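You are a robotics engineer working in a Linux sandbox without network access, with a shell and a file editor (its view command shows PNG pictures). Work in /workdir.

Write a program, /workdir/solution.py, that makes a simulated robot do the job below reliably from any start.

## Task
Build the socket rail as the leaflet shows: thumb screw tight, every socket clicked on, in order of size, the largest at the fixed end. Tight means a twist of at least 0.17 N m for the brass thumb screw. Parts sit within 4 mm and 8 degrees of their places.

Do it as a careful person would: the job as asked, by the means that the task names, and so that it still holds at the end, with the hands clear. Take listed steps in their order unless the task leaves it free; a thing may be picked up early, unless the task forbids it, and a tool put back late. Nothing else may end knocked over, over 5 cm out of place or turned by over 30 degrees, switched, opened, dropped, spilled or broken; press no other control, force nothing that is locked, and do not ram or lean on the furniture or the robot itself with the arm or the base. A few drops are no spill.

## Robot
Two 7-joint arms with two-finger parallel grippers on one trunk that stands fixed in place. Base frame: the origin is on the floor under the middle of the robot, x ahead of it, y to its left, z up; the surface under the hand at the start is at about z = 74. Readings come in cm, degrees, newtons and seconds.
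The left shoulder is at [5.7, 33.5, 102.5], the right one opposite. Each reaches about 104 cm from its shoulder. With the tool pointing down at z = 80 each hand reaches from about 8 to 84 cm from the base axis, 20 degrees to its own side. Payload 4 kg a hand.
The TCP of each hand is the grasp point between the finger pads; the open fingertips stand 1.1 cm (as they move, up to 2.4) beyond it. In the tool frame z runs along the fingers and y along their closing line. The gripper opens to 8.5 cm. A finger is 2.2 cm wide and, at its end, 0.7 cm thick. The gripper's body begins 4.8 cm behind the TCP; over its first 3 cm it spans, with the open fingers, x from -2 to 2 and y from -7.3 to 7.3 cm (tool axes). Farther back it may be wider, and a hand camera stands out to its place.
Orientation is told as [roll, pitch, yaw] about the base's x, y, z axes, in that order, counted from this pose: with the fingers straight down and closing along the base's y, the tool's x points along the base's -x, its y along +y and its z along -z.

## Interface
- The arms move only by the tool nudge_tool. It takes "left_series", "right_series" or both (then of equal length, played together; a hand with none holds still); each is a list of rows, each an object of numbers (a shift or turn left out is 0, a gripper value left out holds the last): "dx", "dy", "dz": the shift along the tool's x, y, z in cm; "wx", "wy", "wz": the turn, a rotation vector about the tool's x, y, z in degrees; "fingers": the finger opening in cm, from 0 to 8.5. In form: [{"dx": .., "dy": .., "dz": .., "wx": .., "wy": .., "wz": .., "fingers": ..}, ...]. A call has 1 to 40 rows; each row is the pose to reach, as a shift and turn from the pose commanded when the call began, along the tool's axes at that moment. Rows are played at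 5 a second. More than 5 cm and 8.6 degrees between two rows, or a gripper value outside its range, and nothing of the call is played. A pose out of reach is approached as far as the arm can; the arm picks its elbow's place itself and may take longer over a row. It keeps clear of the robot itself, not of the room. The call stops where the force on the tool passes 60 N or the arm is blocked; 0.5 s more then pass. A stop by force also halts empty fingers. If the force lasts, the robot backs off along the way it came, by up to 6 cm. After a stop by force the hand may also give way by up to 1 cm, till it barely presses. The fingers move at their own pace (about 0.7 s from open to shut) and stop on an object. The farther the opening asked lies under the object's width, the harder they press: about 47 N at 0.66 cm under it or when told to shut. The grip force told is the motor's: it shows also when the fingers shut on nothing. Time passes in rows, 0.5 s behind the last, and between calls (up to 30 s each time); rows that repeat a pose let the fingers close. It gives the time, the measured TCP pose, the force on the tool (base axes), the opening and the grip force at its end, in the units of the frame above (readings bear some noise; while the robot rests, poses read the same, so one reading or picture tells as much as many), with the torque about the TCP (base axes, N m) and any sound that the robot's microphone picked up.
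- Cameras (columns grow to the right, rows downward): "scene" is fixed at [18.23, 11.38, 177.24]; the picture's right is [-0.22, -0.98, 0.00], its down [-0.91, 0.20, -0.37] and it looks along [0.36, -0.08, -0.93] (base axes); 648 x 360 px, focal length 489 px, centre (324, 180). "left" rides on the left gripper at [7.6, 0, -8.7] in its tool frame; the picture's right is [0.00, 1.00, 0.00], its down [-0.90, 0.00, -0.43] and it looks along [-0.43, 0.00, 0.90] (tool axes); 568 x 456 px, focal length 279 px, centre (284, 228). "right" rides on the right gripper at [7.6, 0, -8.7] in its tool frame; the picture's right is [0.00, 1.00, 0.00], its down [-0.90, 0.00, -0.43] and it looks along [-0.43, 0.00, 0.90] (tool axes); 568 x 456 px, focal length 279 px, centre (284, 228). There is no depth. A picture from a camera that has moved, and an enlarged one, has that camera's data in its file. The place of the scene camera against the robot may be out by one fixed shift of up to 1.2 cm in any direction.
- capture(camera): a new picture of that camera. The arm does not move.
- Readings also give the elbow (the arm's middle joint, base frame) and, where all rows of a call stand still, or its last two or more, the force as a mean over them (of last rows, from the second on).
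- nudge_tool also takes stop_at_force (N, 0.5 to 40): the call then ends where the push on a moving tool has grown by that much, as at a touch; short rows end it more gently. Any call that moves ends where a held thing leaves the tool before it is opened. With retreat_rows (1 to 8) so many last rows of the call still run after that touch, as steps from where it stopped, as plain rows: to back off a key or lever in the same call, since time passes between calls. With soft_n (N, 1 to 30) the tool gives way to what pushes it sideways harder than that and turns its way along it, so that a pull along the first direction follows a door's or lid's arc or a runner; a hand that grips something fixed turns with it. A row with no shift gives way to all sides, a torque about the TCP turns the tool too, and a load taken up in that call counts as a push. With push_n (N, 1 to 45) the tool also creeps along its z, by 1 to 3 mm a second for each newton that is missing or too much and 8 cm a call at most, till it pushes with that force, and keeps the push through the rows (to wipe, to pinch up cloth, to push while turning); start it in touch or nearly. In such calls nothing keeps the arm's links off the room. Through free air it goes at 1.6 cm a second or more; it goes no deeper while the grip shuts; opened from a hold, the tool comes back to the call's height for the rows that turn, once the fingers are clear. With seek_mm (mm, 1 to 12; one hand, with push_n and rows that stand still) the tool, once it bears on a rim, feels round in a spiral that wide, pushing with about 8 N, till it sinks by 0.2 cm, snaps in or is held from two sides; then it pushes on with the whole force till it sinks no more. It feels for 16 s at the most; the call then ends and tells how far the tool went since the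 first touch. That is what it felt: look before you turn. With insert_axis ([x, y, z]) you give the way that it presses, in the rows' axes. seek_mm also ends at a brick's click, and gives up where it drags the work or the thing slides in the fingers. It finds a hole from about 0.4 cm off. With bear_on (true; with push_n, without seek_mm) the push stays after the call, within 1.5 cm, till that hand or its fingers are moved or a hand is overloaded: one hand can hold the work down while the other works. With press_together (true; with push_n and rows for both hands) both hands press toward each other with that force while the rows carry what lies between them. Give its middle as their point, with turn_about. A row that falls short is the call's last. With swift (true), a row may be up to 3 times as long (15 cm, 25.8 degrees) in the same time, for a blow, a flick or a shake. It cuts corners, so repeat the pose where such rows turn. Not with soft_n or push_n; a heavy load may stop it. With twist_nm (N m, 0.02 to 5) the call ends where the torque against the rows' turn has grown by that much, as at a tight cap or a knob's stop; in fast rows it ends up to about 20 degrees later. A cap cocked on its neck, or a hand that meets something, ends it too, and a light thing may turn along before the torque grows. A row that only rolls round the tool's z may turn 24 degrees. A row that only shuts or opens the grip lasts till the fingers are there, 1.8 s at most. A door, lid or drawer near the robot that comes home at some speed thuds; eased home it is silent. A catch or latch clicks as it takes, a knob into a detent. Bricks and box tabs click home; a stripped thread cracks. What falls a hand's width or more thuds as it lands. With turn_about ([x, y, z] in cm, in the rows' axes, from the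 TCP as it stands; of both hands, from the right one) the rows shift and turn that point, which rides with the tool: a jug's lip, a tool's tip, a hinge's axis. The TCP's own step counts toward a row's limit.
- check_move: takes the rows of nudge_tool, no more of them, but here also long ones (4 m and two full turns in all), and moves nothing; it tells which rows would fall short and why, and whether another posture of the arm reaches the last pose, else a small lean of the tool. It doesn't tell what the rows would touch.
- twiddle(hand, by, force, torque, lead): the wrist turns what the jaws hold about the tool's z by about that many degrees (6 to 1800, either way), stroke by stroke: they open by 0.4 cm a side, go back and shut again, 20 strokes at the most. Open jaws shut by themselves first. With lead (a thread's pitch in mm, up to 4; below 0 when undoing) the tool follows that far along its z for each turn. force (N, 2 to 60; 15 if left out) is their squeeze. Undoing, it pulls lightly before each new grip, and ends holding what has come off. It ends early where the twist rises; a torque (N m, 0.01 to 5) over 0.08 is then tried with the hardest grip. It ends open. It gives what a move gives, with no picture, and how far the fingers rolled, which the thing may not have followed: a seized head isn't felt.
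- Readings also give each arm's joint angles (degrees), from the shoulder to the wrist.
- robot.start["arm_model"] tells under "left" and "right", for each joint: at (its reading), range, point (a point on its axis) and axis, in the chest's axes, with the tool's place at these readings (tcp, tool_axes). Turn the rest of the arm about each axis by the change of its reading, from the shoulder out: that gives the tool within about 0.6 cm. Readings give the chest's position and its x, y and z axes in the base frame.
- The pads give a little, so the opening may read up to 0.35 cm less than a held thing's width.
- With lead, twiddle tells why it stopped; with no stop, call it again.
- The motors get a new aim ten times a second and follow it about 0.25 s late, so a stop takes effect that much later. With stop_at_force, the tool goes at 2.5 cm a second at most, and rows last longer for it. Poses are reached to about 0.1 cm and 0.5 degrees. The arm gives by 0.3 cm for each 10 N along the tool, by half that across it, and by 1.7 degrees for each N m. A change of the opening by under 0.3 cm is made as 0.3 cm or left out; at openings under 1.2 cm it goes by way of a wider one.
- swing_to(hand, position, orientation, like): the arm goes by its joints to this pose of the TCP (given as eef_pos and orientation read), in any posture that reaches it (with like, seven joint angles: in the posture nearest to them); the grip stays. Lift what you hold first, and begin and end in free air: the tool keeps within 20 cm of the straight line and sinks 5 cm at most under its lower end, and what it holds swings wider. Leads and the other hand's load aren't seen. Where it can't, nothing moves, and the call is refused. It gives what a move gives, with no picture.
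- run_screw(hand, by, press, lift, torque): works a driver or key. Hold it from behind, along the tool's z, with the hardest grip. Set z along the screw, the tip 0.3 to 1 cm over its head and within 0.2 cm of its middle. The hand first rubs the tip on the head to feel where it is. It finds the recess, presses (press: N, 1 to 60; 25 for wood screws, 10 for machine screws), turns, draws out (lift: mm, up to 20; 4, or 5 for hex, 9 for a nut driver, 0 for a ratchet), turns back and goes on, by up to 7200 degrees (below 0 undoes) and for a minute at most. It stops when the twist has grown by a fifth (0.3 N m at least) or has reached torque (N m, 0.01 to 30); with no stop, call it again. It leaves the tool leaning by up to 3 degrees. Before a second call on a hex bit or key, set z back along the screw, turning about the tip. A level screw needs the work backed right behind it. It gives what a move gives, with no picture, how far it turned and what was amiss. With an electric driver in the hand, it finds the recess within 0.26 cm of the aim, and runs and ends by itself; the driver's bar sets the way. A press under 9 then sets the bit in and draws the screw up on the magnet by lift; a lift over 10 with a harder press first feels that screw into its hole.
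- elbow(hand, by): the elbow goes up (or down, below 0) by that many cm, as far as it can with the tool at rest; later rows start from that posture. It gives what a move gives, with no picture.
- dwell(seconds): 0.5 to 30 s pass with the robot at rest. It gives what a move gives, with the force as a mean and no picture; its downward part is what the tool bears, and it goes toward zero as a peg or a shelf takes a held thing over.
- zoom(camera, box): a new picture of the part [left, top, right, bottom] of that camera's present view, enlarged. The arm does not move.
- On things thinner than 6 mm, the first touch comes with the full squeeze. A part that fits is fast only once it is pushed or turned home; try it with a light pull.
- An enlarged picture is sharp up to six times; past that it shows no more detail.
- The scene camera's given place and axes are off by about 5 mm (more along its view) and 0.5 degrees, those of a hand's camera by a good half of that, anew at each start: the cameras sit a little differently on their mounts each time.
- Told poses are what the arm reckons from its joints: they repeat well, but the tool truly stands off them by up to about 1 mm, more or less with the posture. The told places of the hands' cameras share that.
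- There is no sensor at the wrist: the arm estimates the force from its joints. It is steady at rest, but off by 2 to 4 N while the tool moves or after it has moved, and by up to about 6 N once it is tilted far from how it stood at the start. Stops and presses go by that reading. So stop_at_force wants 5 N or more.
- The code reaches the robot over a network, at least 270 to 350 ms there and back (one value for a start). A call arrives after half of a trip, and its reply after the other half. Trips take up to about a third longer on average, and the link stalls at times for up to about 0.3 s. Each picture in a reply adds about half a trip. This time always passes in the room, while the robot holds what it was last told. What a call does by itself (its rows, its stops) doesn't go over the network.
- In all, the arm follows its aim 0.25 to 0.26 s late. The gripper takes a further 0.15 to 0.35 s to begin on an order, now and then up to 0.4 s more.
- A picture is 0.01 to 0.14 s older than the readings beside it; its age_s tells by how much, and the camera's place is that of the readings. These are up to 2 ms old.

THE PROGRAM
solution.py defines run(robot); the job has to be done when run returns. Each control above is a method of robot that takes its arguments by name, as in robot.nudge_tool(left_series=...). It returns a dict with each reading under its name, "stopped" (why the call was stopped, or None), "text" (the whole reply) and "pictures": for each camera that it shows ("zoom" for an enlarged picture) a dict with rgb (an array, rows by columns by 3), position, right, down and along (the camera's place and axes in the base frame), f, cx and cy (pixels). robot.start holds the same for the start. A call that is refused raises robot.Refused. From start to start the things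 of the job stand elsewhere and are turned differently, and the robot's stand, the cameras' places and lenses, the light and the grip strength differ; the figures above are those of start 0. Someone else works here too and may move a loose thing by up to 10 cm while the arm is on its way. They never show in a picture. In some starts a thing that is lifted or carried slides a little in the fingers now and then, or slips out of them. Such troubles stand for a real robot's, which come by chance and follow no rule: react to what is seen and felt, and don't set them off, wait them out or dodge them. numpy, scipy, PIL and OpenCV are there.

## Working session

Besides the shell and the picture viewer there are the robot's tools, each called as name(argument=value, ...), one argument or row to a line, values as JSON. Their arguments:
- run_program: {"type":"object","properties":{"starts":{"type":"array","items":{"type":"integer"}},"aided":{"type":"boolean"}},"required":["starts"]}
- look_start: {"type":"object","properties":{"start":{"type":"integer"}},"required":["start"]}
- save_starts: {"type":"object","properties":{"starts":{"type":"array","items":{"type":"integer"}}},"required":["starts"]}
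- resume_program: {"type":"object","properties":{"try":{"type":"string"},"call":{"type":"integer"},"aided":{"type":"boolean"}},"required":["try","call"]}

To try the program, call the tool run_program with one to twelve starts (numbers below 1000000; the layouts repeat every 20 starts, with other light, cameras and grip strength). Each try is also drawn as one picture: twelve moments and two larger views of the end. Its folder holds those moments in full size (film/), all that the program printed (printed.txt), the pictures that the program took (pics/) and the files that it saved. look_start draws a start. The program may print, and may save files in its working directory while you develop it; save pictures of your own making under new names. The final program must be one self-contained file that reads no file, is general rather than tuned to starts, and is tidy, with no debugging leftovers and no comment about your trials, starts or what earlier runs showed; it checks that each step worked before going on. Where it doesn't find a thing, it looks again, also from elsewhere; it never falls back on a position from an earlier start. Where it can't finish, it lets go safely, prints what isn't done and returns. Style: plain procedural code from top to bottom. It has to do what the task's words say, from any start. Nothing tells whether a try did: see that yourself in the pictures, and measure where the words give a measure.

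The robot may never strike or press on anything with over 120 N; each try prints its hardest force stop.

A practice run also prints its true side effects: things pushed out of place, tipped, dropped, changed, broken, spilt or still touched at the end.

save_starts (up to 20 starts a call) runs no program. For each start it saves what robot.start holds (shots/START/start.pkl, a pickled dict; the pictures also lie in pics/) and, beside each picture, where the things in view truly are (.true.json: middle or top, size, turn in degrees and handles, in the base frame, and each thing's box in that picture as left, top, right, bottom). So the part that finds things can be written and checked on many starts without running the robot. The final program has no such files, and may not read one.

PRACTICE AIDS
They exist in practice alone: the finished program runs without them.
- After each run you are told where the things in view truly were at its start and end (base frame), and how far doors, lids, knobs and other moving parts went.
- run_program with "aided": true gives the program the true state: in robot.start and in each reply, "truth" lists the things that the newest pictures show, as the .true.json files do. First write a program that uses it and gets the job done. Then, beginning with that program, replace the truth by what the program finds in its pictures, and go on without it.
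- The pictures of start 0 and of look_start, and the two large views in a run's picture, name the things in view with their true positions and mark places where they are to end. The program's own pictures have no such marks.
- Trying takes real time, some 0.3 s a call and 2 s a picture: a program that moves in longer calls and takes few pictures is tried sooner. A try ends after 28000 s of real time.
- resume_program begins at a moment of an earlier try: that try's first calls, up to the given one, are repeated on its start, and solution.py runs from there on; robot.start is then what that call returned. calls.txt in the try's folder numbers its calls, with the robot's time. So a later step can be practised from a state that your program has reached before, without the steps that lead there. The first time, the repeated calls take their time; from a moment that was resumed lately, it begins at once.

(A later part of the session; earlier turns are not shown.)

```bash
cd /workdir; cat src/p01*.py src/p02*.py src/p03*.py src/p04*.py
```

```text
"""Builds the socket rail: eight clips, the stop, the thumb screw, then the sockets by size.

Lengths are in cm, angles in degrees. A pose is a place p and a matrix Q whose columns are
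the axes of the tool or part, both in the base frame.
"""
from collections import Counter
from functools import lru_cache

import cv2
import numpy as np
from scipy import ndimage
from scipy.spatial import ConvexHull
from scipy.spatial.transform import Rotation

X, Y, Z = np.eye(3)
FINGERS_DOWN = np.diag([-1.0, 1.0, -1.0])
HANDS = ('left', 'right')
SIDE = {'left': 1, 'right': -1}
world = {}


class Setback(Exception):
    """A step did not work out."""


# ---------------------------------------------------------------- geometry

def unit(v):
    v = np.asarray(v, float)
    return v / (np.linalg.norm(v, axis=-1, keepdims=True) + 1e-12)


def turn(axis, degrees=1.0):
    """The rotation by so many degrees for each unit of the axis' length."""
    return Rotation.from_rotvec(np.asarray(axis, float) * degrees, degrees=True).as_matrix()


def turn_of(Q):
    return Rotation.from_matrix(Q).as_rotvec(degrees=True)


def angle(a, b):
    return float(np.degrees(np.arccos(np.clip(unit(a) @ unit(b), -1, 1))))


def heading(v):
    return float(np.degrees(np.arctan2(v[1], v[0])))


def distance(a, b):
    return float(np.linalg.norm(a - b))


def wrap(degrees, period=360):
    return (degrees + period / 2) % period - period / 2


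def frame(z, y):
    """Axes with the given z, and y as near to the given one as can be."""
    z = unit(z)
    x = unit(np.cross(y, z))
    return np.stack([x, np.cross(z, x), z], 1)


def pointing_down(yaw, tilt=0.0):
    """The tool's axes; a positive tilt leans the wrist away from the camera's side."""
    return turn(Z, yaw) @ turn(Y, tilt) @ FINGERS_DOWN


def block(xs, ys, zs):
    return np.array([[x, y, z] for x in xs for y in ys for z in zs], float)


def slab(length, width, corner, zs):
    """The corners of a centred box whose upright edges are cut off."""
    a, b = length / 2, width / 2
    return np.vstack([block((-a, a), (corner - b, b - corner), zs),
                      block((corner - a, a - corner), (-b, b), zs)])


def ring(radius, z, sides=40):
    a = np.arange(sides) * 2 * np.pi / sides
    return np.stack([radius * np.cos(a), radius * np.sin(a), np.full(sides, float(z))], 1)


def lathe(*profile):
    return np.vstack([ring(radius, z) for radius, z in profile])


def depth_in(planes, points):
    """How far each point lies inside a union of convex pieces; negative outside."""
    return -(points @ planes[..., :3].transpose(0, 2, 1) + planes[:, None, :, 3]).max(2).min(0)


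def make_shape(pieces, marks=(), spacing=0.12):
    """A union of convex pieces, with points along its edges and along marked loops."""
    planes, lines = [], []
    for piece in pieces:
        hull = ConvexHull(piece)
        normals = hull.equations[:, :3]
        planes.append(hull.equations[np.unique(hull.equations.round(4), axis=0, return_index=True)[1]])
        for i, others in enumerate(hull.neighbors):
            for j in others[others > i]:
                if normals[i] @ normals[j] < 0.9999:
                    a, b = piece[np.intersect1d(hull.simplices[i], hull.simplices[j])]
                    lines.append((a, b, normals[i], normals[j], normals[i] @ normals[j] < 0.88))
    for loop, normal in marks:
        lines += [(a, b, normal, normal, True) for a, b in zip(loop, np.roll(loop, 1, 0))]
    most = max(map(len, planes))
    planes = np.array([np.resize(p, (most, 4)) for p in planes])
    rows = []
    for a, b, n1, n2, sharp in lines:
        count = max(1, round(np.linalg.norm(b - a) / spacing))
        rows += [np.r_[a + (b - a) * (k + 0.5) / count, unit(b - a), n1, n2, sharp] for k in range(count)]
    rows = np.array(rows)
    real = depth_in(planes, rows[:, :3]) < 0.005
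    for n, other in ((rows[:, 6:9], rows[:, 9:12]), (rows[:, 9:12], rows[:, 6:9])):
        slant = other - n * (n * other).sum(1, keepdims=True)
        beyond = rows[:, :3] + 0.03 * unit(slant)
        seam = (depth_in(planes, beyond - 0.01 * n) > 0.005) & (depth_in(planes, beyond + 0.01 * n) < -0.005)
        real &= ~(seam & (np.linalg.norm(slant, axis=1) > 0.5))
    return {'pieces': pieces, 'planes': planes, 'edges': rows[real]}


# ---------------------------------------------------------------- the kit and its bench
# A part's origin is the middle of its underside, and its z points up when it is mounted.
# The rail's origin is its open end on the board, and its x points to the fixed end.

SOCKET_WIDTHS = np.array([3.5, 3.23, 3.085, 2.9, 2.665, 2.48, 2.35, 2.22])
STEPS = ['clip'] * 8 + ['stop', 'screw'] + [f'socket {size}' for size in (24, 22, 21, 19, 17, 15, 13, 10)]
COLOURS = {'clip': 'red', 'stop': 'dark', 'screw': 'brass', 'socket': 'dark'}
HEIGHTS = {'clip': 2.5, 'stop': 2.2, 'screw': 4.4, 'socket': 3.8}
CLIP_LENGTH, PLATE_TOP, SOCKET_RADIUS = 3.8, 1.2, 1.4
RAIL_LENGTH, RAIL_FLOOR, THREAD_AT, THREAD_DEPTH = 33.4, 0.7, 1.45, 0.4
BOARD_THICKNESS, BOARD_HEIGHT = 1.2, 75.2


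def runner(length):
    """Foot, neck and plate of a part that slides in the rail."""
    return [slab(min(length, 3.7), 2.48, 0.2, (0, 0.43)),
            slab(min(length, 3.75), 1.2, 0, (0.43, 0.83)), slab(length, 2.8, 0.24, (0.83, PLATE_TOP))]


STUD = np.vstack([slab(1.24, 1.24, 0, (PLATE_TOP, 2.32)), slab(0.92, 0.92, 0, (2.5,))])
SCREW_HEAD = [lathe((0.65, 2.6), (0.65, 3.2)), lathe((1.22, 3.2), (1.22, 4.29), (1.11, 4.4))]
CLIP, STOP = runner(CLIP_LENGTH) + [STUD], runner(2.7) + [slab(2.2, 2.4, 0, (PLATE_TOP, 2.2))]
STOP_HOLE = [(ring(0.385, 2.2, 20), Z)]
SHAPES = {
    'clip': make_shape(CLIP),
    'clip top': make_shape(CLIP[2:]),
    'stop': make_shape(STOP, STOP_HOLE),
    'stop top': make_shape(STOP[2:], STOP_HOLE),
    'screw': make_shape([lathe((0.23, 0), (0.29, 0.06), (0.29, 2.6))] + SCREW_HEAD),
    'screw head': make_shape(SCREW_HEAD),
    'socket': make_shape([lathe((SOCKET_RADIUS - 0.1, 0), (SOCKET_RADIUS, 0.1),
                                (SOCKET_RADIUS, 3.7), (SOCKET_RADIUS - 0.1, 3.8))]),
}

LIPS = [np.array([[x, side * y, z] for z in (1.22, 1.43)
                  for x, y in ((0, 1.7), (RAIL_LENGTH, 1.7), (RAIL_LENGTH, 0.85), (0.5, 0.85), (0, 1.03))])
        for side in (1, -1)]
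WALLS = [block((0, RAIL_LENGTH), (side * 1.7, side * 1.48), (RAIL_FLOOR, 1.22)) for side in (1, -1)]
PROFILE = [block((0, RAIL_LENGTH + 1.6), (-1.7, 1.7), (0, RAIL_FLOOR))] + WALLS + LIPS
END_CAP = block((RAIL_LENGTH, RAIL_LENGTH + 1.6), (-1.7, 1.7), (RAIL_FLOOR, 2.3))
LOADING_BLOCK = block((-6.2, -0.04), (-2.2, 2.2), (0, RAIL_FLOOR))
SHAPES['rail'] = make_shape(PROFILE + [END_CAP, LOADING_BLOCK],
                            [(ring(0.3, RAIL_FLOOR, 16) + THREAD_AT * X, Z)], spacing=0.25)

NEST = [block(xs, (side * 1.75, side * 2.85), (0, 1.0)) for xs in ((2.3, 5.6), (29.5, 32.8)) for side in (1, -1)]
NEST.append(block((35.0, 36.3), (-1.6, 1.6), (0, 1.0)))
HOLDER = block((-17.95, -14.95), (0.65, 3.65), (0, 1.3))
BOARD = block((-21.7, 49.9), (-23.2, 8.4), (-BOARD_THICKNESS, 0))
TABLE = block((-45.7, 74.3), (-43.8, 34.2), (-BOARD_THICKNESS - 1, -BOARD_THICKNESS))
LEAFLET = [block((-6.9, 35.5), (-23.6 - 0.2 * z, -40), (-BOARD_THICKNESS, z + 4)) for z in range(0, 25, 4)]
SIDE_WALL = block((74.5, 110), (-70, 70), (-BOARD_THICKNESS, 120))


def fingertip(opening):
    """How far the fingertips stand beyond the TCP."""
    return np.sqrt(5.7 ** 2 - (opening / 2 - 0.55) ** 2) - 3.27


def gripper_pieces(opening):
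    """The fingers and their linkage, in the tool's axes."""
    tip, y = fingertip(opening), opening / 2
    pieces = []
    for side in (1, -1):
        for sections in (((0.81, y, y + 0.66, tip), (1.1, y, y + 0.66, tip - 0.29)),
                         ((1.1, y, y + 0.66, tip - 0.29), (1.1, y, y + 0.66, tip - 3.75)),
                         ((0.75, y + 0.66, y + 1.22, tip - 0.6), (0.75, y + 0.66, y + 1.35, tip - 3.75)),
                         ((1.35, y, y + 1.4, tip - 3.5), (1.4, y, y + 2.9, tip - 4.6)),
                         ((1.7, y * 0.8, y + 2.9, tip - 4.6), (1.95, 0, 7.3, -7.3))):
            faces = [block((-x, x), (side * a, side * b), (z,)) for x, a, b, z in sections]
            pieces.append(np.stack(faces, 1).reshape(8, 3))
    return pieces + [block((-2, 2), (-3.7, 3.7), (-4.8, -10))]


WRIST_PIECES = [block((-2, 2), (-7.3, 7.3), (-7.3, -9.5)), block((-5.2, -2), (-1.5, 1.5), (-8.3, -12)),
                block((2, 9.6), (-1.6, 1.6), (-8.2, -11.6)), block((0, 8), (-4.5, 4.5), (-13.3, -16.7)),
                block((-4.2, 4.2), (-4.2, 4.2), (-10, -28))]


def pad_shape(opening):
    a = np.linspace(0, np.pi / 2, 7)
    tip = fingertip(opening) - 0.01
    outline = [(side * (0.61 + 0.49 * np.cos(t)), tip - 0.49 + 0.49 * np.sin(t)) for side in (1, -1) for t in a]
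    outline += [(side * 1.1, tip - 3.75) for side in (1, -1)]
    return make_shape([np.array([[x, side * (opening / 2 + y), z] for x, z in outline for y in (0, 0.66)])
                       for side in (1, -1)])


def stretched(part):
    return part['Q'] * [part.get('wide', 1), part.get('wide', 1), 1]


def placed(part, points):
    return np.asarray(points, float) @ stretched(part).T + part['p']


def pieces_of(part):
    return [placed(part, piece) for piece in part['shape']['pieces']]


def middle(part):
    return placed(part, Z * (3.6 if part['kind'] == 'screw' else HEIGHTS.get(part['kind'], 0) / 2))


def new_part(kind, centre, Q, wide=1.0):
    part = {'kind': kind, 'name': kind, 'colour': COLOURS[kind], 'shape': SHAPES[kind], 'p': 0, 'Q': Q, 'wide': wide}
    return dict(part, p=centre - middle(part))


def carried(part, p, Q):
    """A part that is given in the axes p, Q, in the base frame."""
    return dict(part, p=p + Q @ part['p'], Q=Q @ part['Q'])


def relative(part, p, Q):
    return dict(part, p=(part['p'] - p) @ Q, Q=Q.T @ part['Q'])


def tilt_of(part):
    return angle(part['Q'][:, 2], Z)


# ---------------------------------------------------------------- the arms

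SAG = 0.017  # cm by which the tool yields away from the shoulder for each newton that it presses down


def make_arm(start, hand):
    model = start['arm_model'][hand]
    chest, origin = np.array(start['chest axes'], float).T, np.array(start['chest position'])
    return {'at': np.array(model['at']), 'range': np.array(model['range']),
            'axis': unit(model['axis'] @ chest.T), 'point': model['point'] @ chest.T + origin,
            'tcp': chest @ model['tcp'] + origin, 'Q': turn(turn_of(chest @ np.array(model['tool_axes']).T))}


def forward(hand, q):
    """For rows of joint angles: the tool's poses, and the joints' places and axes."""
    arm = world['arms'][hand]
    change = np.atleast_2d(q) - arm['at']
    R, shift = np.tile(np.eye(3), (len(change), 1, 1)), 0
    places, axes = [], []
    for j in range(7):
        places.append(R @ arm['point'][j] + shift)
        axes.append(R @ arm['axis'][j])
        R = R @ turn(change[:, j, None] * arm['axis'][j])
        shift = places[-1] - R @ arm['point'][j]
    return R @ arm['tcp'] + shift, R @ arm['Q'], np.stack(places, 1), np.stack(axes, 1)


def inverse(hand, p, Q, q):
    """Joint angles near q that reach the poses, and which of them are usable. With no Q, the wrist keeps its angles."""
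    q, freedom = np.array(q, float), np.array([1, 1, 0, 1, 0, 0, 0] if Q is None else [1, 1, 0.05, 1, 1, 1, 1])
    size = 3 if Q is None else 6
    for _ in range(12):
        now, R, places, axes = forward(hand, q)
        error = np.c_[(p - now) / 30, np.radians(turn_of((R if Q is None else Q) @ R.transpose(0, 2, 1)))][:, :size]
        if np.abs(error).max() < 1e-4:
            break
        J = np.concatenate([np.cross(axes, now[:, None] - places) / 30, axes], 2)[..., :size] * freedom[:, None]
        step = (J @ np.linalg.solve(J.transpose(0, 2, 1) @ J + 1e-4 * np.eye(size), error[..., None]))[..., 0] * freedom
        q += np.degrees(step / np.maximum(1, np.abs(step).max(1, keepdims=True) / 0.4))
    low, high = world['arms'][hand]['range'].T
    return q, (np.abs(error).max(1) < 2e-3) & (q > low + 4).all(1) & (q < high - 4).all(1) & (q[:, 3] > 12)


def postures(hand, p, Q, swivel=0.0):
    """Elbow-up joint angles for the poses, the elbow swung inward by swivel, and which are usable."""
    tcp, upright, places, axes = (v[0] for v in forward(hand, np.zeros(7)))
    upper, fore, tool_length = np.diff([places[1, 2], places[3, 2], places[5, 2], tcp[2]])
    wrist = p - tool_length * Q[:, :, 2] - places[1]
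    span, along = np.minimum(np.linalg.norm(wrist, axis=1, keepdims=True), upper + fore - 0.1), unit(wrist)
    up = unit(Z - along[:, 2:] * along)
    swivel = np.radians(SIDE[hand] * swivel)
    foot = (upper ** 2 - fore ** 2 + span ** 2) / (2 * span)
    rise = np.sqrt(np.maximum(upper ** 2 - foot ** 2, 1e-4))
    z = unit(foot * along + rise * (np.cos(swivel) * up + np.sin(swivel) * np.cross(along, up)))
    forearm = unit(span * along - upper * z)
    y = unit(np.cross(z, forearm))
    shoulder = np.stack([np.cross(y, z), y, z], 2)
    bend = np.degrees(np.arccos(np.clip((z * forearm).sum(1), -1, 1)))
    rest = (shoulder @ turn(bend[:, None] * Y)).transpose(0, 2, 1) @ Q @ upright.T
    q = np.c_[Rotation.from_matrix(shoulder).as_euler('ZYZ', degrees=True), bend,
              Rotation.from_matrix(rest).as_euler('ZYZ', degrees=True)]
    for flipped, j in ((np.abs(q[:, 2]) > 90, 0), (np.abs(q[:, 4]) > 115, 4)):
        q[flipped, j:j + 3] = q[flipped, j:j + 3] * [1, -1, 1] + [180, 0, 180]
    q, usable = inverse(hand, p, Q, wrap(q * np.sign(axes.sum(1))))
    return q, usable & (np.abs(q[:, 5]) > 12) & (np.abs(q[:, 5]) < 110) & (np.abs(q[:, 6]) < 165)


def command(name, **arguments):
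    try:
        reply = getattr(world['robot'], name)(**arguments)
    except world['robot'].Refused as refusal:
        if 'like' in arguments:
            world['refused'].append(arguments['like'])
        raise Setback(f'{name} was refused: {refusal}')
    if 'left_eef_pos' in reply:
        world['reading'] = reply
    world['clicked'] |= 'snap' in reply['text']
    held = world['held']
    if held and name != 'dwell' and 'left the tool' in reply['text']:
        command('dwell', seconds=1)
    if held and reading(held['hand'], 'grip_width') < 0.3:
        world['place'] = np.r_[middle(carried(held, *tool(held['hand'])))[:2], BOARD_HEIGHT + 1.5]
        world['held'] = None
        raise Setback(f'the {held["name"]} slipped out of the fingers')
    return reply


def reading(hand, name):
    return np.array(world['reading'][f'{hand}_{name}'], float)


def tool(hand):
    Q = Rotation.from_euler('xyz', reading(hand, 'orientation'), degrees=True).as_matrix()
    return reading(hand, 'eef_pos'), Q @ FINGERS_DOWN


def play(hand, ways, **options):
    """Plays one row for each shift and turn in the tool's axes."""
    rows = [dict(zip(('dx', 'dy', 'dz', 'wx', 'wy', 'wz'), way.tolist())) for way in ways]
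    return command('nudge_tool', **{hand + '_series': rows}, **options)


def nudge(hand, p, Q=None, step=3.0, **options):
    """Moves the tool along a straight line."""
    here, axes = tool(hand)
    way = np.r_[(p - here) @ axes, np.zeros(3) if Q is None else turn_of(axes.T @ Q)]
    count = int(min(39, max(np.linalg.norm(way[:3]) / step, np.linalg.norm(way[3:]) / 7))) + 1
    return play(hand, np.linspace(way / count, way, count), **options)


def touch_down(hand, p, Q):
    """Lowers the tool gently until it touches, at the pose or just under it. An early touch is tried once more."""
    for force in (6, 11):
        touch = nudge(hand, p - 0.15 * Z, Q, step=0.3, stop_at_force=force)['stopped']
        if tool(hand)[0][2] < p[2] + 0.4:
            break
    if touch:
        nudge(hand, tool(hand)[0] + 0.1 * Z)


def twist(hand, force, degrees, about):
    """Pushes along the tool's z while turning about the vertical through a point of the tool."""
    way = np.r_[0, 0, 0, degrees * Z @ tool(hand)[1]]
    play(hand, np.outer((0.5, 1, 1, 1, 1), way), push_n=force, turn_about=about.tolist())


def press(hand, force, wiggle):
    """Presses straight down, making up for the arm's sag, and circles a little so that nothing jams."""
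    p, Q = tool(hand)
    inward = unit((world['arms'][hand]['point'][1] - p) * [1, 1, 0])
    shift = SAG * (force - max(0, reading(hand, 'ft_force')[2])) * inward
    way = np.vstack([shift / 2, shift + ring(wiggle, 0, 7), shift, shift]) @ Q
    play(hand, np.pad(way, ((0, 0), (0, 3))), push_n=force)


def settle(hand, p, Q):
    """Brings the tool closely to a pose in free air."""
    for tolerance in (0.07, 0.1, 0.13):
        here, axes = tool(hand)
        if distance(p, here) > tolerance or np.linalg.norm(turn_of(axes.T @ Q)) > 0.8:
            nudge(hand, p, Q, stop_at_force=15)
    if distance(p, tool(hand)[0]) > 0.3:
        raise Setback('the hand did not reach its pose')


def set_fingers(hand, opening):
    if min(opening, reading(hand, 'grip_width')) < 8.4:
        command('nudge_tool', **{hand + '_series': [{'fingers': float(np.clip(opening, 0, 8.5))}]})
    return float(reading(hand, 'grip_width'))


def swing(hand, p, Q, q):
    orientation = Rotation.from_matrix(Q @ FINGERS_DOWN).as_euler('xyz', degrees=True)
    reply = command('swing_to', hand=hand, position=p.tolist(), orientation=orientation.tolist(), like=q.tolist())
    if np.linalg.norm(p - tool(hand)[0]) > 1.0:
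        raise Setback(f'the {hand} arm fell short: {reply["stopped"]}')


# ---------------------------------------------------------------- pictures

MOUNT = np.array([7.644, 0, -8.707])
MOUNT_AXES = unit([[0, 1, 0], [-0.903, 0, -0.43], [-0.43, 0, 0.903]])


def make_view(hand, picture):
    """A picture of a hand's camera, with the camera's pose corrected by its calibration."""
    told = turn(turn_of(np.array([picture['right'], picture['down'], picture['along']])))
    Q = told.T @ MOUNT_AXES
    p = picture['position'] - Q @ MOUNT
    pads = world['pads'][hand]
    view = {'rgb': picture['rgb'], 'f': picture['f'], 'centre': np.array([picture['cx'], picture['cy']]) - 0.5,
            'eye': p + Q @ pads['Q'].T @ (MOUNT - pads['p']), 'axes': MOUNT_AXES @ pads['Q'] @ Q.T, 'tool': (p, Q),
            'soft': cv2.GaussianBlur(picture['rgb'].astype(np.float32), (0, 0), 0.9), 'maps': {}}
    gripper = [piece @ Q.T + p for piece in gripper_pieces(reading(hand, 'grip_width'))]
    clear = ~silhouette(view, gripper[:3] + gripper[5:8], 0.06) & ~silhouette(view, gripper[3:5] + gripper[8:], 0.2)
    view['clear'] = np.pad(clear[3:-3, 3:-3], 3).astype(np.float32)
    return view


def wide_view(hand):
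    return make_view(hand, command('capture', camera=hand)['pictures'][hand])


def close_view(hand, place, radius):
    """An enlarged picture of what lies within radius of a place."""
    whole = world['robot'].start['pictures'][hand]
    size = np.array(whole['rgb'].shape[1::-1])
    p, Q = tool(hand)
    pixel, depth = project({'eye': p + Q @ MOUNT, 'axes': MOUNT_AXES @ Q.T, 'f': whole['f'],
                            'centre': np.array([whole['cx'], whole['cy']])}, place)
    half = size * np.clip(whole['f'] * radius / depth / size[1], 1 / 12, 1 / 2)
    pixel = np.clip(pixel, half, size - half)
    reply = command('zoom', camera=hand, box=np.r_[pixel - half, pixel + half].tolist())
    return make_view(hand, reply['pictures']['zoom'])


def project(view, points):
    """Pixels (column, row) and depths of points."""
    v = (points - view['eye']) @ view['axes'].T
    depth = np.maximum(v[..., 2], 0.5)
    return view['f'] * v[..., :2] / depth[..., None] + view['centre'], depth


def sample(image, pixels):
    """The image's values at pixels, zero outside it."""
    flat = np.asarray(pixels, np.float32).reshape(-1, 2)
    rows = np.pad(flat, ((0, 256 - len(flat) % 256), (0, 0))).reshape(-1, 256, 2)
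    values = cv2.remap(image, rows, None, cv2.INTER_LINEAR).reshape((-1,) + image.shape[2:])
    return values[:len(flat)].reshape(pixels.shape[:-1] + image.shape[2:])


def silhouette(view, pieces, margin=0.0):
    """The pixels that convex pieces cover, with a margin in cm."""
    image = np.zeros(view['rgb'].shape[:2], np.uint8)
    for piece in pieces:
        ahead = (piece - view['eye']) @ view['axes'][2] - 1.0
        crossings = [a + (b - a) * da / (da - db) for a, da in zip(piece[ahead < 0], ahead[ahead < 0])
                     for b, db in zip(piece[ahead > 0], ahead[ahead > 0])]
        if (ahead > 0).any():
            pixels, depth = project(view, np.vstack([piece[ahead > 0]] + crossings))
            outline = cv2.convexHull(np.round(pixels * 8).astype(np.int32))
            cv2.fillConvexPoly(image, outline, 1, shift=3)
            if margin:
                cv2.polylines(image, [outline], True, 1, 1 + int(2 * margin * view['f'] / depth.mean()), shift=3)
    return image > 0


def disc(radius):
    return cv2.getStructuringElement(cv2.MORPH_ELLIPSE, (2 * int(round(radius)) + 1,) * 2)


def brightness(view):
    """Each pixel's brightness as a share of the bench's around it."""
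    if 'brightness' not in view['maps']:
        level = view['soft'] @ np.float32([1.1, 0.4, -0.5])
        bench = np.percentile(level[view['clear'] > 0], 65)
        per_cm = view['f'] / max(8.0, view['eye'][2] - BOARD_HEIGHT)
        around = cv2.resize(np.where(view['clear'] > 0, np.minimum(level, bench), 0.8 * bench).astype(np.float32),
                            None, fx=1 / 8, fy=1 / 8, interpolation=cv2.INTER_AREA)
        around = cv2.blur(cv2.morphologyEx(around, cv2.MORPH_CLOSE, disc(per_cm * 3.5 / 8)), (5, 5))
        view['maps']['brightness'] = level / (1 + np.maximum(cv2.resize(around, level.shape[::-1]), 0.7 * bench))
    return view['maps']['brightness']


def colour_mask(view, colour):
    if colour not in view['maps']:
        r, g, b = view['soft'].transpose(2, 0, 1)
        masks = {'red': r - g - np.abs(g - b) > 0.2 * (r + 15), 'blue': b - r > 0.4 * (b + 20),
                 'brass': (g - b > 0.33 * (r + 15)) & (r > 0.9 * g)}
        plain = ~(masks['red'] | masks['blue'] | masks['brass'])
        coolness = (b + 5) / (r + 5)
        coolness /= np.percentile(coolness[plain & (view['clear'] > 0) & (brightness(view) > 0.7) & (coolness < 1.15)], 80)
        masks['dark'] = plain & (brightness(view) < np.interp(coolness, (0.95, 1.12), (0.3, 0.65)))
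        per_cm = view['f'] / max(8.0, view['eye'][2] - BOARD_HEIGHT)
        for name, mask in masks.items():
            mask = cv2.morphologyEx(cv2.medianBlur(mask.astype(np.uint8), 3), cv2.MORPH_CLOSE, disc(0.2 * per_cm))
            if name == 'dark':
                mask = cv2.morphologyEx(mask, cv2.MORPH_OPEN, disc(0.12 * per_cm))
            _, gaps, stats, _ = cv2.connectedComponentsWithStats(1 - mask, connectivity=4)
            view['maps'][name] = (mask > 0) | (stats[:, cv2.CC_STAT_AREA] < 1.2 * per_cm ** 2)[gaps]
    return view['maps'][colour]


def covered(view, part):
    """The share of a part's silhouette that shows its colour."""
    inside = silhouette(view, pieces_of(part)) & (view['clear'] > 0)
    return colour_mask(view, part['colour'])[inside].sum() / (1 + inside.sum())


def border_map(view, colour):
    """The distance in pixels to the border of a colour; negative inside."""
    if (colour, 'border') not in view['maps']:
        mask = colour_mask(view, colour).astype(np.uint8)
        outside, inside = (np.minimum(cv2.distanceTransform(m, cv2.DIST_L2, 5), 500) for m in (1 - mask, mask))
        view['maps'][colour, 'border'] = np.where(mask, 0.5 - inside, outside - 0.5).astype(np.float32)
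    return view['maps'][colour, 'border']
```

```bash
cd /workdir; cat src/p05*.py src/p06*.py src/p07*.py
```

```text
# ---------------------------------------------------------------- fitting shapes to pictures

LEVEL = (0, 0, 0, 1e5, 1e5, 0, 1e4)
NARROWING = [0.4, 0.3, 0.25, 0.2, 0.15, 0.1, 0.08, 0.06]


def seen_edges(view, part, every=1):
    """The edge points of a part that a view shows, and how each moves with the part's pose."""
    shape, M = part['shape'], stretched(part)
    edges = shape['edges'][::every]
    ray = np.linalg.solve(M, view['eye'] - part['p']) - edges[:, :3]
    front1, front2 = (edges[:, 6:9] * ray).sum(1) > 0, (edges[:, 9:12] * ray).sum(1) > 0
    keep = (front1 ^ front2) | (front1 & front2 & (edges[:, 12] > 0))
    edges, ray, contour = edges[keep], ray[keep], (front1 ^ front2)[keep]
    normals = shape['planes'][..., :3].transpose(0, 2, 1)
    rate = ray @ normals + 1e-9
    reach = -(edges[:, :3] @ normals + shape['planes'][:, None, :, 3] + 0.004) / rate
    enter, leave = np.where(rate < 0, reach, -9).max(2), np.where(rate > 0, reach, 9).min(2)
    points = edges[:, :3] @ M.T + part['p']
    pixels, depth = project(view, points)
    keep = ~((enter < leave) & (leave > 0)).any(0)
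    keep &= sample(view['clear'], pixels) > 0.99
    edges, points, pixels, depth = edges[keep], points[keep], pixels[keep], depth[keep]
    outline = (contour & ~(enter < leave).any(0))[keep]
    across = unit(np.cross(points - view['eye'], edges[:, 3:6] @ M.T))
    across *= np.where((across * ((edges[:, 6:9] + edges[:, 9:12]) @ M.T)).sum(1) < 0, -1, 1)[:, None]
    normal = across @ view['axes'][:2].T
    size = np.linalg.norm(normal, axis=1, keepdims=True)
    across = across / size
    widening = (across * ((edges[:, :3] * [1, 1, 0]) @ part['Q'].T)).sum(1)
    moves = np.c_[across, np.cross(points - part['p'], across), widening]
    return {'pixels': pixels, 'normal': normal / size, 'cm': depth / view['f'], 'outline': outline, 'moves': moves}


def mask_gaps(view, part, seen, reach):
    """How far outside each outline point the border of the part's colour lies."""
    gaps = -sample(border_map(view, part['colour']), seen['pixels']) * seen['cm']
    return gaps, seen['outline'] / (1 + (gaps / np.where(gaps > 0, reach / 2, reach)) ** 2)


def edge_gaps(view, part, seen, reach):
    """How far outside each edge point the picture has an edge, and how clear that is."""
    step = max(0.5, reach / seen['cm'].mean() / 12)
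    half = max(5, int(reach / seen['cm'].mean() / step) + 2)
    offsets = np.arange(-half, half + 1) * step
    pixels = seen['pixels'][:, None] + offsets[:, None] * seen['normal'][:, None]
    across = sample(view['soft'], pixels)
    change = across[:, 2:] - across[:, :-2]
    strength = np.linalg.norm(change, axis=2) / (step ** 0.5 * (across.mean((1, 2))[:, None] + 25))
    if part['colour']:
        border = sample(border_map(view, part['colour']), pixels[:, 1:-1])
        leaving = (np.gradient(border, axis=1) > 0) * np.exp(-(border * seen['cm'][:, None] / 0.15) ** 2)
        strength *= np.where(seen['outline'][:, None], 0.15 + 0.85 * leaving, 1)
    peak = np.zeros(strength.shape, bool)
    peak[:, 1:-1] = (strength[:, 1:-1] > strength[:, :-2]) & (strength[:, 1:-1] >= strength[:, 2:])
    best = (peak * np.sqrt(strength) * np.exp(-(offsets[1:-1] / offsets[-1]) ** 2)).argmax(1)
    best = np.clip(best, 1, strength.shape[1] - 2)
    index = np.arange(len(best))
    before, top, after = (strength[index, best + k] for k in (-1, 0, 1))
    shift = np.clip((after - before) / (2 * (2 * top - before - after) + 1e-6), -0.5, 0.5)
    gaps = (offsets[best + 1] + shift * step) * seen['cm']
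    clear = peak[index, best] * top ** 2 / (top ** 2 + 0.07 ** 2)
    return gaps, clear / (1 + (gaps / np.maximum(reach / 3, 0.6 * seen['cm'])) ** 2)


def fit(views, part, reaches, coarse=False, held=(0, 0, 0, 0, 0, 0, 1e4), slack=0.02):
    """Moves a part until its edges lie on the pictures' edges.

    held tells how firmly shift, turn and width are to stay; each view may give by about slack.
    The result's 'match' is the share of the outline that was found, 'detail' that of the inner edges.
    """
    part = dict(part)
    count = 7 + 2 * len(views)
    prior = np.r_[held, np.full(count - 7, (0.003 / slack) ** 2)]
    moved = np.zeros(count)
    for reach in reaches:
        H, g, outer, inner = np.diag(prior + 2e-3), -prior * moved, [], []
        for k, view in enumerate(views):
            own = slice(7 + 2 * k, 9 + 2 * k)
            view = dict(view, eye=view['eye'] - moved[own] @ view['axes'][:2])
            seen = seen_edges(view, part, 3 if coarse else 1)
            if seen['outline'].sum() < 4:
                continue
            gaps, weights = (mask_gaps if coarse else edge_gaps)(view, part, seen, reach)
            outer.append(weights[seen['outline']].mean())
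            inner.append(weights[~seen['outline']].sum() / (1 + (~seen['outline']).sum()))
            weights = weights * np.where(seen['outline'], 1, 0.6 if reach < 0.09 else 0.1) / seen['outline'].sum()
            J = np.zeros((len(gaps), count))
            J[:, :7], J[:, own] = seen['moves'], seen['normal']
            H += (J.T * weights) @ J
            g += J.T @ (weights * gaps)
        step = np.linalg.solve(H, g)
        step /= max(1, np.linalg.norm(step[3:6]) / 0.35)
        moved += step
        part.update(p=part['p'] + step[:3], Q=turn(np.degrees(step[3:6])) @ part['Q'],
                    wide=part.get('wide', 1) + step[6], give=moved[7:],
                    match=np.mean(outer) if outer else 0.0, detail=np.mean(inner) if inner else 0.0)
    return part


# ---------------------------------------------------------------- finding things in pictures

def calibrate(views):
    """The pose at which a camera sees the pads of its open fingers, in the tool's axes."""
    views = [dict(view, eye=MOUNT, axes=MOUNT_AXES, clear=np.ones_like(view['clear'])) for view in views]
    pads = {'Q': np.eye(3), 'colour': None, 'shape': pad_shape(8.52)}
    tries = [dict(pads, p=shift) for shift in block(np.linspace(-0.9, 0.9, 4), (-0.45, 0, 0.45), np.linspace(-1.35, 1.35, 7))]
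    for reaches, firm, kept in (([0.4, 0.3, 0.3, 0.2, 0.2, 0.1], 3, 12), ([0.2, 0.15, 0.1, 0.1, 0.05, 0.05], 0.3, 3),
                                ([0.05, 0.04, 0.03, 0.03], 0, 1)):
        tries = [fit(views, start, reaches, held=(0, 0, 0, firm, firm, firm, 1e4), slack=1e-4) for start in tries]
        tries = sorted(tries, key=lambda t: -t['match'])[:kept]
    return tries[0]


def find_rail(views):
    """The rail's pose: the long blue bar, with the dark cap at one end."""
    grid = np.stack(np.meshgrid(np.arange(25, 85, 0.2), np.arange(-55, 55, 0.2), [BOARD_HEIGHT + 1.1]), -1)[:, :, 0]
    seen, blue = 0, 0
    for view in views:
        pixels = project(view, grid)[0]
        seen = seen + sample(view['clear'], pixels)
        blue = blue + sample(view['clear'] * colour_mask(view, 'blue'), pixels)
    count, labels = cv2.connectedComponents(cv2.morphologyEx(np.uint8(blue > 0.5 * seen + 0.1), cv2.MORPH_CLOSE, disc(4)))
    if count < 2:
        return None
    points = grid[labels == 1 + np.bincount(labels.ravel())[1:].argmax()]
    centre = points.mean(0)
    along = np.linalg.svd(points - centre, full_matrices=False)[2][0]
    low, high = np.percentile((points - centre) @ along, (0.2, 99.8))
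    if abs(high - low - RAIL_LENGTH) > 3:
        return None
    shade = [np.median([brightness(view)[tuple(np.int32(pixel[::-1]))] for view in views
                        for pixel in project(view, centre + along * end[:, None])[0]
                        if sample(view['clear'], pixel[None])[0] > 0.99] or [1])
             for end in (low - np.array([0.4, 0.8, 1.2]), high + np.array([0.4, 0.8, 1.2]))]
    along, start = (along, low) if shade[1] < shade[0] else (-along, -high)
    rail = {'p': centre + along * start - 1.1 * Z, 'Q': turn(Z, heading(along)), 'colour': None, 'shape': SHAPES['rail']}
    rail = max((fit(views, dict(rail, p=rail['p'] + shift), [0.6, 0.5, 0.4, 0.3, 0.3, 0.2], held=LEVEL, slack=0.005)
                for shift in (0, 0.4 * along, -0.4 * along, 0.5 * Z, -0.5 * Z)), key=lambda t: t['match'])
    return rail if rail['match'] > 0.25 else None


def on_bench(*pieces):
    return [placed(world['rail'], piece) for piece in pieces]


def hull_of(views, colour, voxels, accounted):
    """Which voxels the views agree to be of a colour that nothing known accounts for."""
    votes, vetoes, seen = np.zeros((3, len(voxels)))
    for view, taken in zip(views, accounted):
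        if 'bench' not in view['maps']:
            open_view = silhouette(view, on_bench(TABLE)) & ~silhouette(view, on_bench(*LEAFLET)) & (view['clear'] > 0)
            things = np.uint8(sum(colour_mask(view, name) for name in ('red', 'dark', 'brass', 'blue')) > 0)
            things = cv2.dilate(things, disc(0.2 * view['f'] / (view['eye'][2] - BOARD_HEIGHT)))
            view['maps']['bench'] = open_view, open_view & (things == 0)
        open_view, bare = view['maps']['bench']
        own = open_view & colour_mask(view, colour) & ~taken
        found = sample(np.float32(np.dstack([own, bare, open_view])), project(view, voxels)[0])
        votes, vetoes, seen = votes + found[:, 0], vetoes + found[:, 1], seen + found[:, 2]
    return (votes > np.maximum(0.45 * seen, min(1.5, len(views) - 0.5))) & (vetoes < 0.2 * seen)


def orientations(kind, usual):
    """Starting turns for a fit: the ways in which a kind usually lies, or all the others."""
    if kind == 'socket':
        lists = [(0, 0, 0)] + [(a, 90, 0) for a in range(0, 180, 36)], [(a, 50, 0) for a in range(0, 360, 60)]
    elif kind == 'screw':
        lists = ([(a, 90, 0) for a in range(0, 360, 45)],
                 [(0, 0, 0), (0, 180, 0)] + [(a, b, 0) for a in range(0, 360, 60) for b in (50, 130)])
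    else:
        lists = ([(a, 0, 0) for a in range(0, 180, 45)],
                 [(a, b, c) for a in range(0, 360, 45) for b in (40, 95, 135) for c in (0, 90)]
                 + [(a, 180, 0) for a in range(0, 180, 45)])
    return Rotation.from_euler('ZYZ', lists[not usual], degrees=True).as_matrix()


def best_shape(views, kinds, seed):
    """The part of one of the kinds whose outline best fits the colour around a seed."""
    shown = [view for view in views if sample(view['clear'], project(view, seed + block((-1, 1), (-1, 1), (0,)))[0]).min() > 0]
    shown = sorted(shown or views, key=lambda view: np.linalg.norm(view['eye'] - seed) / view['f'])[:4]
    tries = []
    for usual in (True, False):
        for kind in kinds:
            held = (0, 0, 0, 0.01, 0.01, 0.01, 0.05 if kind == 'socket' else 1e4)
            for Q in orientations(kind, usual):
                part = dict(new_part(kind, seed, Q), shape=SHAPES['screw head' if kind == 'screw' else kind], held=held)
                tries.append(fit(shown, part, [1.0, 0.7, 0.5, 0.4], True, held, 0.002))
        tries = [t for t in tries if 0.7 < t['wide'] < 1.35 and np.linalg.norm(middle(t) - seed) < 2.5]
        tries = sorted(tries, key=lambda t: -t['match'])
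        leaders = [t for kind in kinds for t in [t for t in tries if t['kind'] == kind][:2 if usual else 5]]
        leaders = [fit(shown, t, [0.4, 0.3, 0.3, 0.25, 0.2, 0.2], True, t['held'], 0.005) for t in leaders]
        best = max(leaders, key=lambda t: t['match'], default=None)
        if best and best['match'] > 0.82:
            break
    return best and dict(best, shape=SHAPES[best['kind']], views=shown)


def hex_end_up(part, views):
    """The socket turned so that its z points to the end with the printed size, and whether that is clear."""
    sides, heights = ring(SOCKET_RADIUS, 0, 60), np.arange(0.45, 3.4, 0.1)
    light = np.zeros(len(heights))
    for view in views:
        points = placed(part, sides[:, None] + heights[:, None] * Z)
        facing = (unit(view['eye'] - points[:, 15]) * unit(sides @ part['Q'].T)).sum(1) > 0.25
        pixels = project(view, points[facing])[0]
        shade = sample(brightness(view), pixels)
        printed = np.clip(shade - np.median(shade[:, 9:21], axis=1, keepdims=True) - 0.1, 0, 0.2)
        light += (printed * sample(view['clear'], pixels).min(1, keepdims=True)).sum(0)
    ends = light[:8].sum(), light[-8:].sum()
    if ends[0] > ends[1]:
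        part = dict(part, p=placed(part, HEIGHTS['socket'] * Z), Q=part['Q'] @ turn(X, 180))
    return part, max(ends) > 1 + 3 * min(ends)


def new_lump(colour, centre, points, volume):
    """Something of a colour whose kind and pose are not known."""
    points = ((points - centre)[:, None] + block((-0.3, 0.3), (-0.3, 0.3), (0.2,))).reshape(-1, 3)
    return {'kind': 'lump', 'name': 'lump', 'colour': colour, 'p': centre, 'Q': np.eye(3),
            'shape': {'pieces': [points]}, 'volume': volume}


def find_parts(views, centre, radius, sharp):
    """What lies loose within radius of a place. What is not told in sharp views stays a 'lump' of its colour."""
    pitch = 0.4
    span = np.arange(-radius, radius, pitch)
    ground = np.stack(np.meshgrid(centre[0] + span, centre[1] + span, world['rail']['p'][2:], indexing='ij'), -1)[:, :, 0]
    on_table = (ground - world['rail']['p']) @ world['rail']['Q']
    inside = ((on_table > TABLE.min(0) + 2) & (on_table < TABLE.max(0) - 2))[..., :2].all(2)
    inside &= np.linalg.norm((ground - centre)[..., :2], axis=2) < radius
    cells = np.repeat(np.argwhere(inside), 15, 0)
    voxels = ground[tuple(cells.T)] + np.tile(np.arange(15) * pitch - 0.9, inside.sum())[:, None] * Z
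    free = clearance(height_map(0, loose=False), voxels) > 0.15
    cells, voxels = cells[free], voxels[free]
    known = on_bench(END_CAP) + [piece for part in world['mounted'] for piece in pieces_of(part)]
    accounted = [silhouette(view, known, 0.3) for view in views]
    found = []
    for colour, least in (('red', 1.5), ('brass', 0.8), ('dark', 2.0)):
        alive = np.flatnonzero(hull_of(views, colour, voxels, accounted))
        for _ in range(20):
            thickness = np.zeros(inside.shape)
            np.add.at(thickness, tuple(cells[alive].T), 1)
            peak = np.unravel_index(ndimage.gaussian_filter(thickness, 1.8).argmax(), inside.shape)
            apart = np.linalg.norm(cells[alive] - peak, axis=1) * pitch
            if (apart < 1.7).sum() * pitch ** 3 < least:
                break
            seed = voxels[alive[apart < 1.7]].mean(0)
            part = sharp and best_shape(views, [kind for kind in COLOURS if COLOURS[kind] == colour], seed)
            if part and part['match'] > 0.5:
                alive = alive[apart > 1.2]
                accounted = [taken | silhouette(view, pieces_of(part), 0.25) for view, taken in zip(views, accounted)]
                alive = alive[hull_of(views, colour, voxels[alive], accounted)]
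            else:
                part = new_lump(colour, seed, voxels[alive[apart < 2.8]], (apart < 2.8).sum() * pitch ** 3)
                alive = alive[apart > 2.8]
            found.append(part)
    return found


def sharpen(part):
    """A roughly posed part, fitted closely to the edges in its views; a lump if that stays in doubt."""
    kind, views = part['kind'], part['views']
    starts = [part]
    held = (0, 0, 0, 0, 0, 0, 0 if kind == 'socket' else 1e4)
    if kind == 'screw':
        turns = [turn(Z, a) @ turn(Y, b) for a in range(0, 360, 12) for b in (70, 90, 110)] + [np.eye(3), turn(Y, 180)]
        starts = [dict(new_part(kind, middle(part), Q), colour=None) for Q in turns + [part['Q']]]
        starts = sorted((fit(views, start, [0.4, 0.3, 0.25, 0.2], held=held) for start in starts), key=lambda t: -t['match'])[:8]
    part = max((fit(views, start, [0.3, 0.25, 0.2, 0.15, 0.12, 0.1, 0.08, 0.08], held=held, slack=0.03)
                for start in starts), key=lambda t: t['match'])
    sure = part['match'] > 0.5
    if kind == 'socket':
        part, legible = hex_end_up(part, views)
        misfit = np.abs(SOCKET_WIDTHS - 2 * SOCKET_RADIUS * part['wide'])
        part.update(name=STEPS[10 + misfit.argmin()], wide=SOCKET_WIDTHS[misfit.argmin()] / (2 * SOCKET_RADIUS))
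        sure = sure and legible and misfit.min() < 0.055
    if not sure:
        return new_lump(COLOURS[kind], middle(part), np.vstack(pieces_of(part)), 10)
    z = Z if tilt_of(part) < 4 else part['Q'][:, 2]
    y = part['Q'][:, 1] if kind in ('clip', 'stop') else np.cross(Z, z) + 1e-3 * Y
    return dict(new_part(kind, middle(part), frame(z, y), part['wide']), name=part['name'], match=part['match'])


# ---------------------------------------------------------------- getting about

def height_map(margin, loose=True, without=None):
    """The height of the bench and of all that stands on it, each thing widened by margin."""
    if world['rail'] is None:
        return np.full((2000, 1400), BOARD_HEIGHT + 5, np.float32)
    pieces = on_bench(BOARD, LOADING_BLOCK, END_CAP, HOLDER, SIDE_WALL, *PROFILE, *NEST, *LEAFLET)
    for part in world['mounted'] + (world['parts'] if loose else []):
        if part is not without:
            pieces += pieces_of(part)
    heights = np.full((2000, 1400), world['rail']['p'][2] - BOARD_THICKNESS, np.float32)
    for piece in sorted(pieces, key=lambda piece: piece[:, 2].max()):
        outline = cv2.convexHull(np.int32((piece[:, :2] + [0, 100]) * 80))
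        cv2.fillConvexPoly(heights, outline, piece[:, 2].max(), shift=3)
        cv2.polylines(heights, [outline], True, piece[:, 2].max(), max(1, int(20 * margin)), shift=3)
    return heights


def clearance(heights, points):
    """How far points lie above a height map."""
    column = np.clip(points[..., 0] * 10 + 0.5, 0, 1399).astype(int)
    row = np.clip(points[..., 1] * 10 + 1000.5, 0, 1999).astype(int)
    return points[..., 2] - heights[row, column]


def surface_points(pieces, spacing):
    """Points all over six-sided pieces."""
    points = []
    for piece in pieces:
        steps = [np.linspace(0, 1, 2 + int(np.linalg.norm(piece[k] - piece[0]) / spacing)) for k in (4, 2, 1)]
        shares = block(*steps)
        shares = shares[(shares % 1 == 0).any(1)]
        weights = np.abs(1 - block((0, 1), (0, 1), (0, 1))[:, None] - shares).prod(2)
        points.append(weights.T @ piece)
    return np.vstack(points)


def posed(points, p, Q):
    """Points of the tool at each of several poses."""
    return points @ Q.transpose(0, 2, 1) + p[:, None]


def arm_room(hand, q, heights):
    """For each posture, the least room of wrist, forearm and elbow over the bench and from the robot itself."""
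    p, _, places, _ = forward(hand, q)
    share = np.linspace(0, 1, 5)[:, None]
    wrist, elbow = places[:, None, 5], places[:, None, 3]
    links = np.concatenate([wrist + share * (elbow - wrist), wrist + 0.4 * (p[:, None] - wrist)], 1)
    shell = 5.5 * np.vstack([ring(1, 0, 8), -Z])
    room = clearance(heights, links[:, :, None] + shell).min((1, 2))
    other = HANDS[hand == 'left']
    far_p, _, far, _ = forward(other, world['parked'][other])
    far = np.vstack([far[0, 5] + share * (far[0, 3] - far[0, 5]), far[0, 5] + share * (far_p - far[0, 5])])
    links = np.concatenate([links, p[:, None]], 1)
    apart = np.linalg.norm(links[:, :, None] - far, axis=3).min((1, 2)) - 20
    from_trunk = np.linalg.norm(np.maximum(np.abs(links[..., :2]) - [0, 20], 0), axis=2)
    from_trunk = (from_trunk - np.interp(links[..., 2], (106, 116), (29, 22)))[:, [0, 5, 6]].min(1)
    return np.where(np.minimum(apart, from_trunk) > 0, room, -100)


def reachable(hand, p, Q, heights):
    """For each pose the most natural posture with room for the arm, and whether there is one."""
    q, good = np.zeros((len(p), 7)), np.zeros(len(p), bool)
    for swivel in (0, 20, -25, 40):
        todo = np.flatnonzero(~good)
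        if len(todo):
            q[todo], usable = postures(hand, p[todo], Q[todo], swivel)
            for refused in world['refused']:
                usable &= np.abs(q[todo] - refused)[:, :6].max(1) > 12
            good[todo] = usable & (arm_room(hand, q[todo], heights) > 1)
    return q, good


def hand_points(hand):
    """Points all over the hand and what it may hold, in the tool's axes."""
    points = surface_points(gripper_pieces(reading(hand, 'grip_width')) + WRIST_PIECES, 1.5)
    return np.vstack([points] + (pieces_of(world['held']) if world['held'] else []))


def can_swing(hand, q_from, q_to, points, heights):
    """Whether the joints' direct way keeps the tool near the straight line, and hand and arm clear."""
    widest = np.abs(q_to - q_from).max()
    q = np.linspace(q_from, q_to, 3 + int(widest / 4))
    p, Q = forward(hand, q)[:2]
    off = p - np.linspace(p[0], p[-1], len(p))
    return (widest < 120 and np.abs(off).max() < 12
            and -2.5 < off[:, 2].min() and off[:, 2].max() < (3 if world['held'] else 12)
            and clearance(heights, posed(points, p, Q)).min() > 1.0 and arm_room(hand, q, heights).min() > -1)


def travel(hand, p, Q, q):
    """Takes the tool to a pose and posture along a low path that clears everything."""
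    heights, points = np.maximum(height_map(2.0), BOARD_HEIGHT + 2.8), hand_points(hand)
    start, q_start = tool(hand)[0], reading(hand, 'joint angles')
    count = 3 + int(max(distance(p, start) / 2, np.abs(q - q_start).max() / 6))
    share = np.linspace(0, 1, count)[:, None]
    seeds = q_start + share * (q - q_start)
    line = start + share * (p - start)
    home = unit(np.array([45, SIDE[hand] * 15, 95]) - line) * np.sin(np.pi * share) ** 0.5
    routes = []
    for path in [line + pull * home for pull in (0, 6, 14, 24)] + [forward(hand, seeds)[0]]:
        (joints, usable), lift = inverse(hand, path, None, seeds), 0
        for _ in range(3):
            lack = 2.0 - clearance(heights, posed(points, *forward(hand, joints)[:2])).min(1)
            lift = lift + ndimage.maximum_filter1d(np.maximum(lack, 0), 3)
            joints, usable = inverse(hand, path + lift[:, None] * Z, None, joints)
        if usable[1:-1].all() and (arm_room(hand, joints, heights)[1:-1] > -1).all():
            routes.append((lift.max() + 2 * len(routes), joints, lift))
    if not routes:
        world['refused'].append(q)
        raise Setback(f'the {hand} arm has no clear way')
    _, joints, lift = min(routes, key=lambda route: route[0])
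    stations = [(*[v[0] for v in forward(hand, j)[:2]], j) for j in joints]
    for k, (end, axes, posture) in ((0, (*tool(hand), q_start)), (-1, (p, Q, q))):
        over, usable = inverse(hand, (end + lift[k] * Z)[None], axes[None], posture[None])
        if usable[0] and np.abs(over[0] - posture).max() < 25:
            stations[k] = end + lift[k] * Z, axes, over[0]
    stations = [station for station in stations if abs(station[2][5]) > 10] + [(p, Q, q)]
    k = -1
    while k < len(stations) - 1:
        now = reading(hand, 'joint angles')
        k = next((j for j in range(len(stations) - 1, k + 1, -1) if can_swing(hand, now, stations[j][2], points, heights)), k + 1)
        if k == len(stations) - 1 or np.abs(stations[k][2] - now).max() > 0.5:
            swing(hand, *stations[k])


def go(hand, p, Q):
    q, good = reachable(hand, p[None], Q[None], height_map(2.0))
    if not good[0]:
        raise Setback(f'the {hand} arm cannot reach {p.round(1)}')
    travel(hand, p, Q, q[0])


def make_way_for(hand):
    """Parks the other arm at its own side."""
    other = HANDS[hand == 'left']
    spot = np.array([27.0, SIDE[other] * 36, 102])
    if np.linalg.norm(tool(other)[0] - spot) > 1:
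        go(other, spot, pointing_down(SIDE[other] * 135))
        world['parked'][other] = reading(other, 'joint angles')


def vantage_points(hand, place, count, distance=24.0):
    """Poses and postures from which the hand's camera sees a place from well different sides."""
    aim = unit(MOUNT_AXES[2] - 0.12 * MOUNT_AXES[1])
    rays = np.array([turn(Z, a) @ turn(Y, b) @ -Z for a in range(0, 360, 30) for b in (12, 26, 40)])
    upright = np.array([pointing_down(yaw) for yaw in range(0, 360, 30)])
    rays, upright = np.repeat(rays, len(upright), 0), np.tile(upright, (len(rays), 1, 1))
    lean = np.cross(upright @ aim, rays)
    lean = unit(lean) * np.degrees(np.arccos(np.clip((upright @ aim * rays).sum(1, keepdims=True), -1, 1)))
    Q = turn(lean) @ upright
    p = place - distance * rays - Q @ MOUNT
    heights = height_map(2.0)
    good = (np.linalg.norm(lean, axis=1) < 42) & (clearance(heights, posed(hand_points(hand), p, Q)).min(1) > 3)
    good &= clearance(heights, place - rays[:, None] * np.arange(9, distance, 2)[:, None]).min(1) > 0
    p, Q, rays = p[good], Q[good], rays[good]
    q, good = reachable(hand, p, Q, heights)
    p, Q, q, rays = p[good], Q[good], q[good], rays[good]
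    chosen, last = [], reading(hand, 'joint angles')
    while len(q) and len(chosen) < count:
        spread = np.degrees(np.arccos(np.clip(rays @ rays[chosen].T, -1, 1))).min(1, initial=42)
        chosen.append((spread - 0.06 * np.abs(q - last).max(1) + 25 * (rays[:, 2] < -0.8) * (not chosen)).argmax())
        last = q[chosen[-1]]
    return [(p[k], Q[k], q[k]) for k in chosen]
```

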